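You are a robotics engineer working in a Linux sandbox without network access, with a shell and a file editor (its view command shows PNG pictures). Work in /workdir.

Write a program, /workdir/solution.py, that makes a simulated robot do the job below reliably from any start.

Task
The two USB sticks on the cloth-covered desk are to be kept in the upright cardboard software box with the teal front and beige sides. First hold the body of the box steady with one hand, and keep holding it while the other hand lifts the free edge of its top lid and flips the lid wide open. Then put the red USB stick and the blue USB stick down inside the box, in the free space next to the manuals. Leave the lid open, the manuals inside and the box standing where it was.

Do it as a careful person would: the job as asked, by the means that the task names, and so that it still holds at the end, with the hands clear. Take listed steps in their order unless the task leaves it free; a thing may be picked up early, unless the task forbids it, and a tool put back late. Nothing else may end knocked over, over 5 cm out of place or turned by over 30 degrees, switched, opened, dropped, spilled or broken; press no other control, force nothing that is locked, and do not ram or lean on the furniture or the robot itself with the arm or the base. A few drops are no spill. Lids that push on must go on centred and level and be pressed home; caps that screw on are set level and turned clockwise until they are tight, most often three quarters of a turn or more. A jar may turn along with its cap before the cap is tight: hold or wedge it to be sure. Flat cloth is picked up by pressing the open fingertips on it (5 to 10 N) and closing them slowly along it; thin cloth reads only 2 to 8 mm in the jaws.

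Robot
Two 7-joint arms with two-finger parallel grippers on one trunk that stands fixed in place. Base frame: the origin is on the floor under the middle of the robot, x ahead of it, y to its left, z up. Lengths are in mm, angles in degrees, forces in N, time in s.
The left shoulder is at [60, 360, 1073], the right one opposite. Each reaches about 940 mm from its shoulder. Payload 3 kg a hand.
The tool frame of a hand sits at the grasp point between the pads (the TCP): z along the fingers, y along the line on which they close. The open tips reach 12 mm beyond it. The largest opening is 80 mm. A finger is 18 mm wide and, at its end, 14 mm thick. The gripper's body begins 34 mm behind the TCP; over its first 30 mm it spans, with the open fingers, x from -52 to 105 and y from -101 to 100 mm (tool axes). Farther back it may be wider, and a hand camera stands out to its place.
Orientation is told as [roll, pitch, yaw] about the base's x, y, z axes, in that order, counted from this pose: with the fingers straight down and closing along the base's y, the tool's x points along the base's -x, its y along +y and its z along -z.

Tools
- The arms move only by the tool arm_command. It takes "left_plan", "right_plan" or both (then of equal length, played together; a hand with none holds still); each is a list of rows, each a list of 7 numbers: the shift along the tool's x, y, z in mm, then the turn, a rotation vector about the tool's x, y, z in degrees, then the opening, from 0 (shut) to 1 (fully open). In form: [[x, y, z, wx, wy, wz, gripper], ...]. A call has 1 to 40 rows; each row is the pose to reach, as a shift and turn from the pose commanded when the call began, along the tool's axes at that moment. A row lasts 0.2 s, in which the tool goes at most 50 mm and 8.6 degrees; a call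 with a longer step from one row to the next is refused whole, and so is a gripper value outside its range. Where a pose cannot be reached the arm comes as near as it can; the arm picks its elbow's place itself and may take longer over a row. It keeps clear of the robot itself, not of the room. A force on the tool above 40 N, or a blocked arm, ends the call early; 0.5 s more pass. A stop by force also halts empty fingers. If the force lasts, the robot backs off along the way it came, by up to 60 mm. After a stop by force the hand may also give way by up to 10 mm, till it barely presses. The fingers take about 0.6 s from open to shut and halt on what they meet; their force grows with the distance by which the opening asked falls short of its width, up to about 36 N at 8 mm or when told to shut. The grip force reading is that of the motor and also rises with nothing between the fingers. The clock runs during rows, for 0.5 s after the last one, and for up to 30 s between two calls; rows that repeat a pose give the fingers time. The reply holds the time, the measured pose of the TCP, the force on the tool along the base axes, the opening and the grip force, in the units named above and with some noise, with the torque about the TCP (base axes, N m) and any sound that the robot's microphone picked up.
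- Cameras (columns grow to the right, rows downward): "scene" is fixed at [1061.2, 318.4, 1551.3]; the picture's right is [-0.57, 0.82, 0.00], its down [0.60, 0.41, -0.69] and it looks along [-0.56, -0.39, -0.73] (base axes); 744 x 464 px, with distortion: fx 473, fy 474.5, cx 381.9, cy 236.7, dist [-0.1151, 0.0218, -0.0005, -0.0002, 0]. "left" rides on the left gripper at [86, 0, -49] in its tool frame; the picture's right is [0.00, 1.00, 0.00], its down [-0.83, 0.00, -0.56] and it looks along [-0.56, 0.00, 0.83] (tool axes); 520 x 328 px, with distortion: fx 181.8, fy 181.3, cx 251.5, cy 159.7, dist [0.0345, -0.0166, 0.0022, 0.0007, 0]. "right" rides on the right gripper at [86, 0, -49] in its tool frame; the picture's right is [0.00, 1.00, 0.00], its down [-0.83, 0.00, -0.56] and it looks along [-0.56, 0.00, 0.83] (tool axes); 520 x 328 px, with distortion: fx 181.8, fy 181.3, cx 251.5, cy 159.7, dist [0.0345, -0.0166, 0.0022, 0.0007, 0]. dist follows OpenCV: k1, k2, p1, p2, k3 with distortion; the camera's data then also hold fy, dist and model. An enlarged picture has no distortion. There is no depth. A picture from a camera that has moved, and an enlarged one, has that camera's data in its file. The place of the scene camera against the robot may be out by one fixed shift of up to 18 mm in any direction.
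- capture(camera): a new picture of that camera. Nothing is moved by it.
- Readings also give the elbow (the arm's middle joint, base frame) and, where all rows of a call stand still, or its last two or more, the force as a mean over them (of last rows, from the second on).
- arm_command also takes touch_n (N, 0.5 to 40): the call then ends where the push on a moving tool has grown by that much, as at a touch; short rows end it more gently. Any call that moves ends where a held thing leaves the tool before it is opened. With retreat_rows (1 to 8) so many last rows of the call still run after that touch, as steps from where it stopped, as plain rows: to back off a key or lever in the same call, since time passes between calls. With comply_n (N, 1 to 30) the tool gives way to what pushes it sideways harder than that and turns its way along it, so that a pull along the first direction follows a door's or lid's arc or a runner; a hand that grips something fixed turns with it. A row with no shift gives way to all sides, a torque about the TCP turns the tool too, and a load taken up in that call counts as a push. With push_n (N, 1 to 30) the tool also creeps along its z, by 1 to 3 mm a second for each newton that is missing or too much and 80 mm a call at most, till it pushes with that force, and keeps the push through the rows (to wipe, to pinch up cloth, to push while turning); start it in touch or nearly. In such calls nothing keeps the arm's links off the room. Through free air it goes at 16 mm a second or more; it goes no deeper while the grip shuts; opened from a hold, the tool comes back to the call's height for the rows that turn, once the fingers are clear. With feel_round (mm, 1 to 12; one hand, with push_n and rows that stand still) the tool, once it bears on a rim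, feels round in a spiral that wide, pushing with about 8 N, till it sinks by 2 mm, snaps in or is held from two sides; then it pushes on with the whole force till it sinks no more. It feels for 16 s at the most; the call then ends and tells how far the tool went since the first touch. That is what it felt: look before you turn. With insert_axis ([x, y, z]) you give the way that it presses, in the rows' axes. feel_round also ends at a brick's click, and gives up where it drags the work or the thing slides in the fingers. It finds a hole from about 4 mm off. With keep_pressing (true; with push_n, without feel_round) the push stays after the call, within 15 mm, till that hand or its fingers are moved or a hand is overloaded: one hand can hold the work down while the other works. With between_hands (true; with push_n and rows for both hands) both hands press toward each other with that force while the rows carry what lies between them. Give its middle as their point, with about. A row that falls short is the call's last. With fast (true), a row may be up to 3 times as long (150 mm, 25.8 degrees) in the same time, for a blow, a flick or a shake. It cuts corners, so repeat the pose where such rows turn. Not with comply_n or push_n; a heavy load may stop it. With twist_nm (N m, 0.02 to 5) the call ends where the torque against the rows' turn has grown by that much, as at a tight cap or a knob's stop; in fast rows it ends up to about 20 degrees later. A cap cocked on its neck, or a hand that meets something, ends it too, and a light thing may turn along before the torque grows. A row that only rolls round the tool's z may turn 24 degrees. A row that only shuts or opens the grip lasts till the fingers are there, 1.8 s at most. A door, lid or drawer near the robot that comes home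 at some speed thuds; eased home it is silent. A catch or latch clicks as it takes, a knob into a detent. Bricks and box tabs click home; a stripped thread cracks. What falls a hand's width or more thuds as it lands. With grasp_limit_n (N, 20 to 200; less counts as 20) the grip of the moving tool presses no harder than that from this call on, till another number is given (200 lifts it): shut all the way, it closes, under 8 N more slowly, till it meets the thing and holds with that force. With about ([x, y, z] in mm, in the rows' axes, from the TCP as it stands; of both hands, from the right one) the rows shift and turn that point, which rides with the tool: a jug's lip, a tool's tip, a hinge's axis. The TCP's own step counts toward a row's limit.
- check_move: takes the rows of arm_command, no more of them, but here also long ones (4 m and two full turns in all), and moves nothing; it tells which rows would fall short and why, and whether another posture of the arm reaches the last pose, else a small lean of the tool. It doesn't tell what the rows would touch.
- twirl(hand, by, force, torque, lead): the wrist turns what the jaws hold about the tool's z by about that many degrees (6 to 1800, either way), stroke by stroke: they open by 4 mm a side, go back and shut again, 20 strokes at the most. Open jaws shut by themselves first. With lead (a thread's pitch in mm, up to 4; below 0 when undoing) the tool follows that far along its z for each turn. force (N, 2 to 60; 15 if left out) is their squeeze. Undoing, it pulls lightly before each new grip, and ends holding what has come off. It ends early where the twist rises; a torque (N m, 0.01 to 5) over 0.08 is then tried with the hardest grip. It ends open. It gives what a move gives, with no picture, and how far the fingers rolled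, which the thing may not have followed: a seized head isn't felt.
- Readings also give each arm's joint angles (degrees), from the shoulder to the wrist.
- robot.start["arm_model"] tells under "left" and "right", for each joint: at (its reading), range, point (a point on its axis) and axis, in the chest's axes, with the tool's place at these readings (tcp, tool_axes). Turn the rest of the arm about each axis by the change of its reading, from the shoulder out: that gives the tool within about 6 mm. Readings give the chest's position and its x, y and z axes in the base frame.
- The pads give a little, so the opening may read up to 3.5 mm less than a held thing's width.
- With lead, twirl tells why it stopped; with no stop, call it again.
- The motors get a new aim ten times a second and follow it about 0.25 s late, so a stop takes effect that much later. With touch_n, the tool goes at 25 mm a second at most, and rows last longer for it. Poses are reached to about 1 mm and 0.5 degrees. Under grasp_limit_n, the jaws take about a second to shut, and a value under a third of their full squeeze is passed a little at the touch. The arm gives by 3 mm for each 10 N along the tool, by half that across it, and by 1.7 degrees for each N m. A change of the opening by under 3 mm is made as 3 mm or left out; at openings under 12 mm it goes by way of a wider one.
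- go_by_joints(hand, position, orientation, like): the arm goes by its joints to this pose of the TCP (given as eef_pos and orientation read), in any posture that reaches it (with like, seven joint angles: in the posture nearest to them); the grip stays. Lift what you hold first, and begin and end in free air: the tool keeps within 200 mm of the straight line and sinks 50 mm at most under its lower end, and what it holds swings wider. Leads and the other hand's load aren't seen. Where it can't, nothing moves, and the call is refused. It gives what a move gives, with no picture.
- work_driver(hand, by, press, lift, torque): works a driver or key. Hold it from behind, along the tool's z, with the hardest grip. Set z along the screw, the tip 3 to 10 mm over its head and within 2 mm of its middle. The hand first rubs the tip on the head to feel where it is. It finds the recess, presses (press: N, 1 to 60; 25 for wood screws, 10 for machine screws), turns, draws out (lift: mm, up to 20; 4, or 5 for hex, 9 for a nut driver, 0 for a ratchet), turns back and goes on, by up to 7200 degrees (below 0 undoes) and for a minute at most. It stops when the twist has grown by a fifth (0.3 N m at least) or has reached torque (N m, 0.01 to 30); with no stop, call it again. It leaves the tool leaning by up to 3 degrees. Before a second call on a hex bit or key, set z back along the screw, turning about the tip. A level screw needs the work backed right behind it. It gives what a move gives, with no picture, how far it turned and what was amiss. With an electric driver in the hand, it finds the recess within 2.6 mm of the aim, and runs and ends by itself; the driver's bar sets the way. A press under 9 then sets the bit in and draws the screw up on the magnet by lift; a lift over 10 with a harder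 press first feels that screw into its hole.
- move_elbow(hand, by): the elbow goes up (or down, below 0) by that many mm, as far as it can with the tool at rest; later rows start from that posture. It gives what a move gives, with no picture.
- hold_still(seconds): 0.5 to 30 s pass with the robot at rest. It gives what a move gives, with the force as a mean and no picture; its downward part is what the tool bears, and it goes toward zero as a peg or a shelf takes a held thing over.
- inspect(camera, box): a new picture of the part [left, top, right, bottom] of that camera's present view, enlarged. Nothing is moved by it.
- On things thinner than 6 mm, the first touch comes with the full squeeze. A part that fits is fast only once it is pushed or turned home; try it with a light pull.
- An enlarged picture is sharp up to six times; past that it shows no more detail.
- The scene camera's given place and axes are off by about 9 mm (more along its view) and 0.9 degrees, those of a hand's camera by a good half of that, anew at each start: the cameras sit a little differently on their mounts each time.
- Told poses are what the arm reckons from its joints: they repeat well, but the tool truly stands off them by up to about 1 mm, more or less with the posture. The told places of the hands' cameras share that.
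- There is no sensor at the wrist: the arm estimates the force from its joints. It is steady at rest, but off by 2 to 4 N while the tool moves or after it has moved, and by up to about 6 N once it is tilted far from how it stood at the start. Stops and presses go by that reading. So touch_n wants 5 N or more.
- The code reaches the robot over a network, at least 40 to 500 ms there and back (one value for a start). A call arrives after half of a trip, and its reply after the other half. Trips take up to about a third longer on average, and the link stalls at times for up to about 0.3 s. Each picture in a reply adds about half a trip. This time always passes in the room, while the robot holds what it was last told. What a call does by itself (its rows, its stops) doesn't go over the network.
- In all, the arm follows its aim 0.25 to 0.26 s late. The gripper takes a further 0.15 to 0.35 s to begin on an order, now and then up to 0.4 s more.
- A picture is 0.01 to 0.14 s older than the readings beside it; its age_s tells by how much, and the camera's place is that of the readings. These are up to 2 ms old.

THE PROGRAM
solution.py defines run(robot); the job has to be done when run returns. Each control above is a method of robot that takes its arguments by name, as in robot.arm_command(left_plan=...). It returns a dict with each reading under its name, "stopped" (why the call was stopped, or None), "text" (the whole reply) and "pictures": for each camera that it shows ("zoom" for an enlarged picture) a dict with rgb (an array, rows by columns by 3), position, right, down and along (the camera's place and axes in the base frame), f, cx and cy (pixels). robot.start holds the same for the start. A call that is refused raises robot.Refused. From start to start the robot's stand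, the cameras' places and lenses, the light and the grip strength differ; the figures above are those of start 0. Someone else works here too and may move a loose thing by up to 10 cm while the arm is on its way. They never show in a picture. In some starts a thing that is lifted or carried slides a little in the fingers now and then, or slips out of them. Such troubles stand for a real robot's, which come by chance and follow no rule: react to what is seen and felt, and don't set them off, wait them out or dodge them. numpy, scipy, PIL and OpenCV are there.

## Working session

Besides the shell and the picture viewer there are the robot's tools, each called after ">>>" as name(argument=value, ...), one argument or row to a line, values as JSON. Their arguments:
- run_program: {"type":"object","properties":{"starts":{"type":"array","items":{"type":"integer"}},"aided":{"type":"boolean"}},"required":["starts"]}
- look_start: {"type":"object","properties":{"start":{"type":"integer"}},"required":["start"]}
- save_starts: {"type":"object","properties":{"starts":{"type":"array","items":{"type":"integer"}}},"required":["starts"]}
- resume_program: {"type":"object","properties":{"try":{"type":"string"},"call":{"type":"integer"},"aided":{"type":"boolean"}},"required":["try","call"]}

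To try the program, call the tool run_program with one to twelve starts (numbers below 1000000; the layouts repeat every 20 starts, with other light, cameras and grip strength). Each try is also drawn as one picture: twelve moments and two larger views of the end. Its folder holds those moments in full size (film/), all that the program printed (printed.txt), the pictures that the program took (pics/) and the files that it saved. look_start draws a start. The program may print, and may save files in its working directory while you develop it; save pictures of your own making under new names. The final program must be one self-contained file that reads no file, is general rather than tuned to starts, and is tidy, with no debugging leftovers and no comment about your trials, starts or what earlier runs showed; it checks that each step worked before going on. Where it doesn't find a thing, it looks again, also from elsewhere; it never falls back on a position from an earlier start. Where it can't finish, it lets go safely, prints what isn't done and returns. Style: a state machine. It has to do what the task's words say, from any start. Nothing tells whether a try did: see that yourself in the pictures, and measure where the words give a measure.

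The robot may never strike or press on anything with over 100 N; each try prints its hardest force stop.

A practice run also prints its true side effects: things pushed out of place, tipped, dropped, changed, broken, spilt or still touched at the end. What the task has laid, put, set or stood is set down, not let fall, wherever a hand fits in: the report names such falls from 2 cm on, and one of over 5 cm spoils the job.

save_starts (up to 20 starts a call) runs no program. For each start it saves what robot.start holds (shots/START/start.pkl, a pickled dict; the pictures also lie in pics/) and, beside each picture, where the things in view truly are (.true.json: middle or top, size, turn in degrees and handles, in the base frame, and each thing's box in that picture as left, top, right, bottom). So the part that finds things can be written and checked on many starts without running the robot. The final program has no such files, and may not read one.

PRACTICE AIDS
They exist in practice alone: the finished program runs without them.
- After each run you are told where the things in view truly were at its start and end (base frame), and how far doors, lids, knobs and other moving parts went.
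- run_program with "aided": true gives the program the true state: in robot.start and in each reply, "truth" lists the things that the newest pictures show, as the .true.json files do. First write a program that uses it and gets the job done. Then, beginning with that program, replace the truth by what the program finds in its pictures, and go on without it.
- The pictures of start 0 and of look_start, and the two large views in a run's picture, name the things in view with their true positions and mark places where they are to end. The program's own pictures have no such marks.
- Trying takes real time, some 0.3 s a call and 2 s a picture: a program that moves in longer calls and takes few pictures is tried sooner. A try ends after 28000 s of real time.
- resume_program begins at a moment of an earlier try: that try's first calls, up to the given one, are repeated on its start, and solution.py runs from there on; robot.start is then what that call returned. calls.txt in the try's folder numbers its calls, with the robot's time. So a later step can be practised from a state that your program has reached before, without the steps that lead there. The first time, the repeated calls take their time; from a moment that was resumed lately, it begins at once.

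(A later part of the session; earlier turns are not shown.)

>>> run_program(
  starts=[312,333,354,375,396,417,438,459],
  aided=false,
)

```text
start 312: the program ran to its end; ended at 232 s after 134 calls; force stops 0; side effects: none; picture: runs/039_start312/film.png
truly, at the start (base frame, mm): software box middle [650.0, -239.0, 868.0], turned 180.0 degrees; software box lid middle [650.0, -239.0, 937.0], turned to -0.0 degrees (shut 0.0, open 170.0); usb stick middle [815.0, 0.0, 755.0], turned -90.0 degrees; usb stick middle [575.0, 180.0, 755.0], turned -90.0 degrees; left mouse button middle [660.0, 74.0, 774.0], slid to -0.0 (shut 0.0, open 1.0); computer mouse middle [627.0, 55.0, 770.0], turned -84.0 degrees; right mouse button middle [663.0, 44.0, 774.0], slid to -0.0 (shut 0.0, open 1.0); keypad enter key middle [645.0, 247.0, 759.0], slid to -0.0 (shut 0.0, open 2.0); keypad dot key middle [634.0, 265.0, 759.0], slid to -0.0 (shut 0.0, open 2.0); keypad plus key middle [673.0, 248.0, 762.0], slid to -0.0 (shut 0.0, open 2.0); keypad three key middle [653.0, 266.0, 760.0], slid to -0.0 (shut 0.0, open 2.0); keypad minus key middle [692.0, 249.0, 764.0], slid to -0.0 (shut 0.0, open 2.0); mouse mat middle [613.0, 32.0, 751.0], turned -90.0 degrees; keypad six key middle [672.0, 267.0, 762.0], slid to -0.0 (shut 0.0, open 2.0); keypad two key middle [652.0, 285.0, 760.0], slid to -0.0 (shut 0.0, open 2.0); keypad zero key middle [633.0, 293.0, 759.0], slid to -0.0 (shut 0.0, open 2.0)
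truly, at the end (base frame, mm): software box middle [650.0, -240.0, 868.0], turned 180.0 degrees; software box lid middle [649.0, -297.0, 945.0], turned to 164.3 degrees (shut 0.0, open 170.0); usb stick middle [673.0, -255.0, 831.0], turned -1.0 degrees; usb stick middle [625.0, -258.0, 831.0], turned -1.0 degrees; right mouse button middle [663.0, 44.0, 774.0], slid to -0.0 (shut 0.0, open 1.0); computer mouse middle [627.0, 55.0, 770.0], turned -84.0 degrees; left mouse button middle [660.0, 74.0, 774.0], slid to -0.0 (shut 0.0, open 1.0); manual middle [650.0, -223.0, 867.0], turned 180.0 degrees; mouse mat middle [613.0, 32.0, 751.0], turned -90.0 degrees; manual middle [650.0, -240.0, 867.0], turned 180.0 degrees; handbook cover middle [661.0, -220.0, 799.0], turned to -0.0 degrees (shut 0.0, open 175.0); handbook middle [660.0, -220.0, 787.0], turned -91.0 degrees; course book cover middle [660.0, -221.0, 775.0], turned to -0.0 degrees (shut 0.0, open 175.0); course book middle [660.0, -221.0, 762.0], turned -91.0 degrees; mouse cord middle [794.0, 109.0, 753.0]; keypad enter key middle [645.0, 247.0, 759.0], slid to -0.0 (shut 0.0, open 2.0)
truly, parts that move: software box lid turns from 0 (shut) to 170 (open) degrees: -0 at the start, -0 to 164.3 on the way, 164.3 at the end; left mouse button slides from 0 (shut) to 1 (open) mm: -0 at the start, -0 to -0 on the way, -0 at the end; right mouse button slides from 0 (shut) to 1 (open) mm: -0 at the start, -0 to -0 on the way, -0 at the end; keypad enter key slides from 0 (shut) to 2 (open) mm: -0 at the start, -0 to -0 on the way, -0 at the end; keypad dot key slides from 0 (shut) to 2 (open) mm: -0 at the start, -0 to -0 on the way, -0 at the end; keypad plus key slides from 0 (shut) to 2 (open) mm: -0 at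 the start, -0 to -0 on the way, -0 at the end; keypad three key slides from 0 (shut) to 2 (open) mm: -0 at the start, -0 to -0 on the way, -0 at the end; keypad minus key slides from 0 (shut) to 2 (open) mm: -0 at the start, -0 to -0 on the way, -0 at the end
Done: the lid is open and both sticks are in the box.

start 333: the program ran to its end; ended at 197 s after 131 calls; force stops 0; side effects: none; picture: runs/039_start333/film.png
truly, at the start (base frame, mm): software box middle [650.0, -239.0, 868.0], turned 180.0 degrees; software box lid middle [650.0, -239.0, 937.0], turned to -0.0 degrees (shut 0.0, open 170.0); usb stick middle [815.0, 0.0, 755.0], turned -90.0 degrees; usb stick middle [575.0, 180.0, 755.0], turned -90.0 degrees
truly, at the end (base frame, mm): software box middle [650.0, -240.0, 868.0], turned -180.0 degrees; software box lid middle [650.0, -297.0, 945.0], turned to 164.7 degrees (shut 0.0, open 170.0); usb stick middle [676.0, -256.0, 831.0], turned 0.0 degrees; usb stick middle [626.0, -256.0, 831.0], turned 0.0 degrees; right mouse button middle [663.0, 44.0, 774.0], slid to -0.0 (shut 0.0, open 1.0); computer mouse middle [627.0, 55.0, 770.0], turned -84.0 degrees; left mouse button middle [660.0, 74.0, 774.0], slid to -0.0 (shut 0.0, open 1.0); manual middle [650.0, -223.0, 867.0], turned -180.0 degrees; mouse mat middle [613.0, 32.0, 751.0], turned -90.0 degrees; manual middle [650.0, -240.0, 867.0], turned -180.0 degrees; handbook cover middle [661.0, -220.0, 799.0], turned to -0.0 degrees (shut 0.0, open 175.0); handbook middle [660.0, -220.0, 787.0], turned -91.0 degrees; course book cover middle [660.0, -221.0, 775.0], turned to -0.0 degrees (shut 0.0, open 175.0); course book middle [660.0, -221.0, 762.0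], turned -91.0 degrees; mouse cord middle [794.0, 109.0, 753.0]; keypad enter key middle [645.0, 247.0, 759.0], slid to -0.0 (shut 0.0, open 2.0)
truly, parts that move: software box lid turns from 0 (shut) to 170 (open) degrees: -0 at the start, -0 to 164.7 on the way, 164.7 at the end; handbook cover turns from 0 (shut) to 175 (open) degrees: -0 at the start, -0 to -0 on the way, -0 at the end; right mouse button slides from 0 (shut) to 1 (open) mm: -0 at the start, -0 to -0 on the way, -0 at the end; scroll wheel turns from 0 (shut) to 360 (open) degrees: -0 at the start, -0 to -0 on the way, -0 at the end; left mouse button slides from 0 (shut) to 1 (open) mm: -0 at the start, -0 to -0 on the way, -0 at the end; keypad enter key slides from 0 (shut) to 2 (open) mm: -0 at the start, -0 to -0 on the way, -0 at the end; keypad dot key slides from 0 (shut) to 2 (open) mm: -0 at the start, -0 to -0 on the way, -0 at the end; keypad plus key slides from 0 (shut) to 2 (open) mm: -0 at the start, -0 to -0 on the way, -0 at the end
Done: the lid is open and both sticks are in the box.

start 354: the program ran to its end; ended at 216 s after 130 calls; force stops 0; side effects: none; picture: runs/039_start354/film.png
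truly, at the start (base frame, mm): software box middle [650.0, -239.0, 868.0], turned 180.0 degrees; software box lid middle [650.0, -239.0, 937.0], turned to -0.0 degrees (shut 0.0, open 170.0); usb stick middle [815.0, 0.0, 755.0], turned -90.0 degrees; usb stick middle [575.0, 180.0, 755.0], turned -90.0 degrees
truly, at the end (base frame, mm): software box middle [650.0, -239.0, 868.0], turned 179.0 degrees; software box lid middle [649.0, -295.0, 946.0], turned to 162.3 degrees (shut 0.0, open 170.0); usb stick middle [674.0, -255.0, 831.0], turned 0.0 degrees; usb stick middle [624.0, -250.0, 831.0], turned -1.0 degrees; right mouse button middle [663.0, 44.0, 774.0], slid to -0.0 (shut 0.0, open 1.0); computer mouse middle [627.0, 55.0, 770.0], turned -84.0 degrees; left mouse button middle [660.0, 74.0, 774.0], slid to -0.0 (shut 0.0, open 1.0); mouse mat middle [613.0, 32.0, 751.0], turned -90.0 degrees; manual middle [650.0, -222.0, 867.0], turned 179.0 degrees; manual middle [650.0, -239.0, 867.0], turned 179.0 degrees; handbook cover middle [661.0, -220.0, 799.0], turned to -0.0 degrees (shut 0.0, open 175.0); handbook middle [660.0, -220.0, 787.0], turned -91.0 degrees; course book cover middle [660.0, -221.0, 775.0], turned to -0.0 degrees (shut 0.0, open 175.0); mouse cord middle [794.0, 109.0, 753.0]; course book middle [660.0, -221.0, 762.0], turned -91.0 degrees; keypad enter key middle [645.0, 247.0, 759.0], slid to -0.0 (shut 0.0, open 2.0)
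truly, parts that move: software box lid turns from 0 (shut) to 170 (open) degrees: -0 at the start, -0 to 162.3 on the way, 162.3 at the end; handbook cover turns from 0 (shut) to 175 (open) degrees: -0 at the start, -0 to -0 on the way, -0 at the end; course book cover turns from 0 (shut) to 175 (open) degrees: -0 at the start, -0 to -0 on the way, -0 at the end; right mouse button slides from 0 (shut) to 1 (open) mm: -0 at the start, -0 to -0 on the way, -0 at the end; left mouse button slides from 0 (shut) to 1 (open) mm: -0 at the start, -0 to -0 on the way, -0 at the end; keypad enter key slides from 0 (shut) to 2 (open) mm: -0 at the start, -0 to -0 on the way, -0 at the end; keypad dot key slides from 0 (shut) to 2 (open) mm: -0 at the start, -0 to -0 on the way, -0 at the end; keypad plus key slides from 0 (shut) to 2 (open) mm: -0 at the start, -0 to -0 on the way, -0 at the end
Done: the lid is open and both sticks are in the box.

start 375: the program ran to its end; ended at 292 s after 175 calls; force stops 0; side effects: none; picture: runs/039_start375/film.png
truly, at the start (base frame, mm): software box middle [650.0, -239.0, 868.0], turned 180.0 degrees; software box lid middle [650.0, -239.0, 937.0], turned to -0.0 degrees (shut 0.0, open 170.0); usb stick middle [815.0, 0.0, 755.0], turned -90.0 degrees; usb stick middle [575.0, 180.0, 755.0], turned -90.0 degrees
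truly, at the end (base frame, mm): software box middle [650.0, -239.0, 868.0], turned 180.0 degrees; software box lid middle [650.0, -296.0, 945.0], turned to 163.8 degrees (shut 0.0, open 170.0); usb stick middle [671.0, -257.0, 831.0], turned 179.0 degrees; usb stick middle [622.0, -257.0, 831.0], turned -1.0 degrees; right mouse button middle [663.0, 44.0, 774.0], slid to -0.0 (shut 0.0, open 1.0); computer mouse middle [627.0, 55.0, 770.0], turned -84.0 degrees; left mouse button middle [660.0, 74.0, 774.0], slid to -0.0 (shut 0.0, open 1.0); manual middle [650.0, -223.0, 867.0], turned 180.0 degrees; mouse mat middle [613.0, 32.0, 751.0], turned -90.0 degrees; manual middle [650.0, -239.0, 867.0], turned 180.0 degrees; handbook cover middle [661.0, -220.0, 799.0], turned to -0.0 degrees (shut 0.0, open 175.0); handbook middle [660.0, -220.0, 787.0], turned -91.0 degrees; course book cover middle [660.0, -221.0, 775.0], turned to -0.0 degrees (shut 0.0, open 175.0); course book middle [660.0, -221.0, 762.0], turned -91.0 degrees; mouse cord middle [794.0, 109.0, 753.0]; keypad enter key middle [645.0, 247.0, 759.0], slid to -0.0 (shut 0.0, open 2.0)
truly, parts that move: software box lid turns from 0 (shut) to 170 (open) degrees: -0 at the start, -0 to 163.8 on the way, 163.8 at the end; handbook cover turns from 0 (shut) to 175 (open) degrees: -0 at the start, -0 to -0 on the way, -0 at the end; right mouse button slides from 0 (shut) to 1 (open) mm: -0 at the start, -0 to -0 on the way, -0 at the end; scroll wheel turns from 0 (shut) to 360 (open) degrees: -0 at the start, -0 to -0 on the way, -0 at the end; left mouse button slides from 0 (shut) to 1 (open) mm: -0 at the start, -0 to -0 on the way, -0 at the end; keypad enter key slides from 0 (shut) to 2 (open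) mm: -0 at the start, -0 to -0 on the way, -0 at the end; keypad dot key slides from 0 (shut) to 2 (open) mm: -0 at the start, -0 to -0 on the way, -0 at the end; keypad plus key slides from 0 (shut) to 2 (open) mm: -0 at the start, -0 to -0 on the way, -0 at the end
insert: stopped in row 4 (left hand): the held thing left the tool; the commanded pose is now the measured one
Done: the lid is open and both sticks are in the box.

start 396: the program ran to its end; ended at 332 s after 198 calls; force stops 0; side effects: none; picture: runs/039_start396/film.png
truly, at the start (base frame, mm): software box middle [650.0, -239.0, 868.0], turned 180.0 degrees; software box lid middle [650.0, -239.0, 937.0], turned to -0.0 degrees (shut 0.0, open 170.0); usb stick middle [815.0, 0.0, 755.0], turned -90.0 degrees; usb stick middle [575.0, 180.0, 755.0], turned -90.0 degrees
truly, at the end (base frame, mm): software box middle [650.0, -241.0, 868.0], turned 180.0 degrees; software box lid middle [650.0, -297.0, 946.0], turned to 162.6 degrees (shut 0.0, open 170.0); usb stick middle [675.0, -257.0, 831.0], turned 0.0 degrees; usb stick middle [626.0, -257.0, 831.0], turned 0.0 degrees; right mouse button middle [663.0, 44.0, 774.0], slid to -0.0 (shut 0.0, open 1.0); computer mouse middle [627.0, 55.0, 770.0], turned -84.0 degrees; left mouse button middle [660.0, 74.0, 774.0], slid to -0.0 (shut 0.0, open 1.0); manual middle [650.0, -224.0, 867.0], turned 180.0 degrees; mouse mat middle [613.0, 32.0, 751.0], turned -90.0 degrees; manual middle [650.0, -241.0, 867.0], turned 180.0 degrees; handbook cover middle [661.0, -220.0, 799.0], turned to -0.0 degrees (shut 0.0, open 175.0); handbook middle [660.0, -220.0, 787.0], turned -91.0 degrees; course book cover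 middle [660.0, -221.0, 775.0], turned to -0.0 degrees (shut 0.0, open 175.0); course book middle [660.0, -221.0, 762.0], turned -91.0 degrees; mouse cord middle [794.0, 109.0, 753.0]; keypad enter key middle [645.0, 247.0, 759.0], slid to -0.0 (shut 0.0, open 2.0)
truly, parts that move: software box lid turns from 0 (shut) to 170 (open) degrees: -0 at the start, -0 to 162.6 on the way, 162.6 at the end; handbook cover turns from 0 (shut) to 175 (open) degrees: -0 at the start, -0 to -0 on the way, -0 at the end; right mouse button slides from 0 (shut) to 1 (open) mm: -0 at the start, -0 to -0 on the way, -0 at the end; scroll wheel turns from 0 (shut) to 360 (open) degrees: -0 at the start, -0 to -0 on the way, -0 at the end; left mouse button slides from 0 (shut) to 1 (open) mm: -0 at the start, -0 to -0 on the way, -0 at the end; keypad enter key slides from 0 (shut) to 2 (open) mm: -0 at the start, -0 to -0 on the way, -0 at the end; keypad dot key slides from 0 (shut) to 2 (open) mm: -0 at the start, -0 to -0 on the way, -0 at the end; keypad plus key slides from 0 (shut) to 2 (open) mm: -0 at the start, -0 to -0 on the way, -0 at the end
pick: the red stick is no longer where it was
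Done: the lid is open and both sticks are in the box.

start 417: the program ran to its end; ended at 198 s after 130 calls; force stops 0; side effects: none; picture: runs/039_start417/film.png
truly, at the start (base frame, mm): software box middle [650.0, -239.0, 868.0], turned 180.0 degrees; software box lid middle [650.0, -239.0, 937.0], turned to -0.0 degrees (shut 0.0, open 170.0); usb stick middle [815.0, 0.0, 755.0], turned -90.0 degrees; usb stick middle [575.0, 180.0, 755.0], turned -90.0 degrees; monitor screen middle [1017.0, 250.0, 1033.0], turned to -0.0 degrees (shut -6.0, open 15.0); left mouse button middle [660.0, 74.0, 774.0], slid to -0.0 (shut 0.0, open 1.0); handbook cover middle [661.0, -220.0, 799.0], turned to -0.0 degrees (shut 0.0, open 175.0); right mouse button middle [663.0, 44.0, 774.0], slid to -0.0 (shut 0.0, open 1.0); computer mouse middle [627.0, 55.0, 770.0], turned -84.0 degrees; handbook middle [660.0, -220.0, 787.0], turned -91.0 degrees; keypad star key middle [710.0, 250.0, 765.0], slid to -0.0 (shut 0.0, open 2.0); keypad minus key middle [692.0, 249.0, 764.0], slid to -0.0 (shut 0.0, open 2.0); macro four key middle [726.0, 251.0, 767.0], slid to -0.0 (shut 0.0, open 2.0); keypad plus key middle [673.0, 248.0, 762.0], slid to -0.0 (shut 0.0, open 2.0); keypad enter key middle [645.0, 247.0, 759.0], slid to -0.0 (shut 0.0, open 2.0); course book cover middle [660.0, -221.0, 775.0], turned to -0.0 degrees (shut 0.0, open 175.0)
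truly, at the end (base frame, mm): software box middle [650.0, -239.0, 868.0], turned 179.0 degrees; software box lid middle [649.0, -296.0, 945.0], turned to 163.7 degrees (shut 0.0, open 170.0); usb stick middle [692.0, -255.0, 828.0], turned -1.0 degrees; usb stick middle [623.0, -258.0, 831.0], turned -1.0 degrees; right mouse button middle [663.0, 44.0, 774.0], slid to -0.0 (shut 0.0, open 1.0); computer mouse middle [627.0, 55.0, 770.0], turned -84.0 degrees; left mouse button middle [660.0, 74.0, 774.0], slid to -0.0 (shut 0.0, open 1.0); manual middle [650.0, -223.0, 867.0], turned 179.0 degrees; mouse mat middle [613.0, 32.0, 751.0], turned -90.0 degrees; manual middle [650.0, -239.0, 867.0], turned 179.0 degrees; handbook cover middle [661.0, -220.0, 799.0], turned to -0.0 degrees (shut 0.0, open 175.0); handbook middle [660.0, -220.0, 787.0], turned -91.0 degrees; course book cover middle [660.0, -221.0, 775.0], turned to -0.0 degrees (shut 0.0, open 175.0); course book middle [660.0, -221.0, 762.0], turned -91.0 degrees; mouse cord middle [794.0, 109.0, 753.0]; keypad enter key middle [645.0, 247.0, 759.0], slid to -0.0 (shut 0.0, open 2.0)
truly, parts that move: software box lid turns from 0 (shut) to 170 (open) degrees: -0 at the start, -0 to 163.7 on the way, 163.7 at the end; monitor screen turns from -6 (shut) to 15 (open) degrees: -0 at the start, -0 to -0 on the way, -0 at the end; left mouse button slides from 0 (shut) to 1 (open) mm: -0 at the start, -0 to -0 on the way, -0 at the end; handbook cover turns from 0 (shut) to 175 (open) degrees: -0 at the start, -0 to -0 on the way, -0 at the end; right mouse button slides from 0 (shut) to 1 (open) mm: -0 at the start, -0 to -0 on the way, -0 at the end; keypad star key slides from 0 (shut) to 2 (open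) mm: -0 at the start, -0 to -0 on the way, -0 at the end; keypad minus key slides from 0 (shut) to 2 (open) mm: -0 at the start, -0 to -0 on the way, -0 at the end; macro four key slides from 0 (shut) to 2 (open) mm: -0 at the start, -0 to -0 on the way, -0 at the end
Done: the lid is open and both sticks are in the box.

start 438: the program ran to its end; ended at 232 s after 159 calls; force stops 0; side effects: none; picture: runs/039_start438/film.png
truly, at the start (base frame, mm): software box middle [650.0, -239.0, 868.0], turned 180.0 degrees; software box lid middle [650.0, -239.0, 937.0], turned to -0.0 degrees (shut 0.0, open 170.0); usb stick middle [815.0, 0.0, 755.0], turned -90.0 degrees; usb stick middle [575.0, 180.0, 755.0], turned -90.0 degrees
truly, at the end (base frame, mm): software box middle [650.0, -240.0, 868.0], turned -180.0 degrees; software box lid middle [650.0, -297.0, 946.0], turned to 163.6 degrees (shut 0.0, open 170.0); usb stick middle [675.0, -256.0, 831.0], turned -1.0 degrees; usb stick middle [624.0, -256.0, 831.0], turned 0.0 degrees; right mouse button middle [663.0, 44.0, 774.0], slid to -0.0 (shut 0.0, open 1.0); computer mouse middle [627.0, 55.0, 770.0], turned -84.0 degrees; left mouse button middle [660.0, 74.0, 774.0], slid to -0.0 (shut 0.0, open 1.0); manual middle [650.0, -224.0, 867.0], turned 180.0 degrees; mouse mat middle [613.0, 32.0, 751.0], turned -90.0 degrees; manual middle [650.0, -240.0, 867.0], turned 180.0 degrees; handbook cover middle [661.0, -220.0, 799.0], turned to -0.0 degrees (shut 0.0, open 175.0); handbook middle [660.0, -220.0, 787.0], turned -91.0 degrees; course book cover middle [660.0, -221.0, 775.0], turned to -0.0 degrees (shut 0.0, open 175.0); course book middle [660.0, -221.0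, 762.0], turned -91.0 degrees; mouse cord middle [794.0, 108.0, 753.0]; keypad enter key middle [645.0, 247.0, 759.0], slid to -0.0 (shut 0.0, open 2.0)
truly, parts that move: software box lid turns from 0 (shut) to 170 (open) degrees: -0 at the start, -0 to 163.6 on the way, 163.6 at the end; handbook cover turns from 0 (shut) to 175 (open) degrees: -0 at the start, -0 to -0 on the way, -0 at the end; right mouse button slides from 0 (shut) to 1 (open) mm: -0 at the start, -0 to -0 on the way, -0 at the end; scroll wheel turns from 0 (shut) to 360 (open) degrees: -0 at the start, -0 to -0 on the way, -0 at the end; left mouse button slides from 0 (shut) to 1 (open) mm: -0 at the start, -0 to -0 on the way, -0 at the end; keypad enter key slides from 0 (shut) to 2 (open) mm: -0 at the start, -0 to -0 on the way, -0 at the end; keypad dot key slides from 0 (shut) to 2 (open) mm: -0 at the start, -0 to -0 on the way, -0 at the end; keypad plus key slides from 0 (shut) to 2 (open) mm: -0 at the start, -0 to -0 on the way, -0 at the end
carry: stopped in row 5 (left hand): the held thing left the tool; the commanded pose is now the measured one
Done: the lid is open and both sticks are in the box.

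start 459: the program ran to its end; ended at 201 s after 130 calls; force stops 0; side effects: none; picture: runs/039_start459/film.png
truly, at the start (base frame, mm): software box middle [650.0, -239.0, 868.0], turned 180.0 degrees; software box lid middle [650.0, -239.0, 937.0], turned to -0.0 degrees (shut 0.0, open 170.0); usb stick middle [815.0, 0.0, 755.0], turned -90.0 degrees; usb stick middle [575.0, 180.0, 755.0], turned -90.0 degrees
truly, at the end (base frame, mm): software box middle [650.0, -239.0, 868.0], turned -180.0 degrees; software box lid middle [650.0, -296.0, 945.0], turned to 163.9 degrees (shut 0.0, open 170.0); usb stick middle [691.0, -256.0, 828.0], turned 0.0 degrees; usb stick middle [638.0, -254.0, 813.0], turned -144.0 degrees; right mouse button middle [663.0, 44.0, 774.0], slid to -0.0 (shut 0.0, open 1.0); computer mouse middle [627.0, 55.0, 770.0], turned -84.0 degrees; left mouse button middle [660.0, 74.0, 774.0], slid to -0.0 (shut 0.0, open 1.0); manual middle [650.0, -223.0, 867.0], turned -180.0 degrees; mouse mat middle [613.0, 32.0, 751.0], turned -90.0 degrees; manual middle [650.0, -240.0, 867.0], turned -180.0 degrees; handbook cover middle [661.0, -220.0, 799.0], turned to -0.0 degrees (shut 0.0, open 175.0); handbook middle [660.0, -220.0, 787.0], turned -91.0 degrees; course book cover middle [660.0, -221.0, 775.0], turned to -0.0 degrees (shut 0.0, open 175.0); course book middle [660.0, -221.0, 762.0], turned -91.0 degrees; mouse cord middle [794.0, 108.0, 753.0]; keypad enter key middle [645.0, 247.0, 759.0], slid to -0.0 (shut 0.0, open 2.0)
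truly, parts that move: software box lid turns from 0 (shut) to 170 (open) degrees: -0 at the start, -0 to 163.9 on the way, 163.9 at the end; handbook cover turns from 0 (shut) to 175 (open) degrees: -0 at the start, -0 to -0 on the way, -0 at the end; right mouse button slides from 0 (shut) to 1 (open) mm: -0 at the start, -0 to -0 on the way, -0 at the end; left mouse button slides from 0 (shut) to 1 (open) mm: -0 at the start, -0 to -0 on the way, -0 at the end; keypad enter key slides from 0 (shut) to 2 (open) mm: -0 at the start, -0 to -0 on the way, -0 at the end; keypad dot key slides from 0 (shut) to 2 (open) mm: -0 at the start, -0 to -0 on the way, -0 at the end; keypad plus key slides from 0 (shut) to 2 (open) mm: -0 at the start, -0 to -0 on the way, -0 at the end; keypad three key slides from 0 (shut) to 2 (open) mm: -0 at the start, -0 to -0 on the way, -0 at the end
Done: the lid is open and both sticks are in the box.
```

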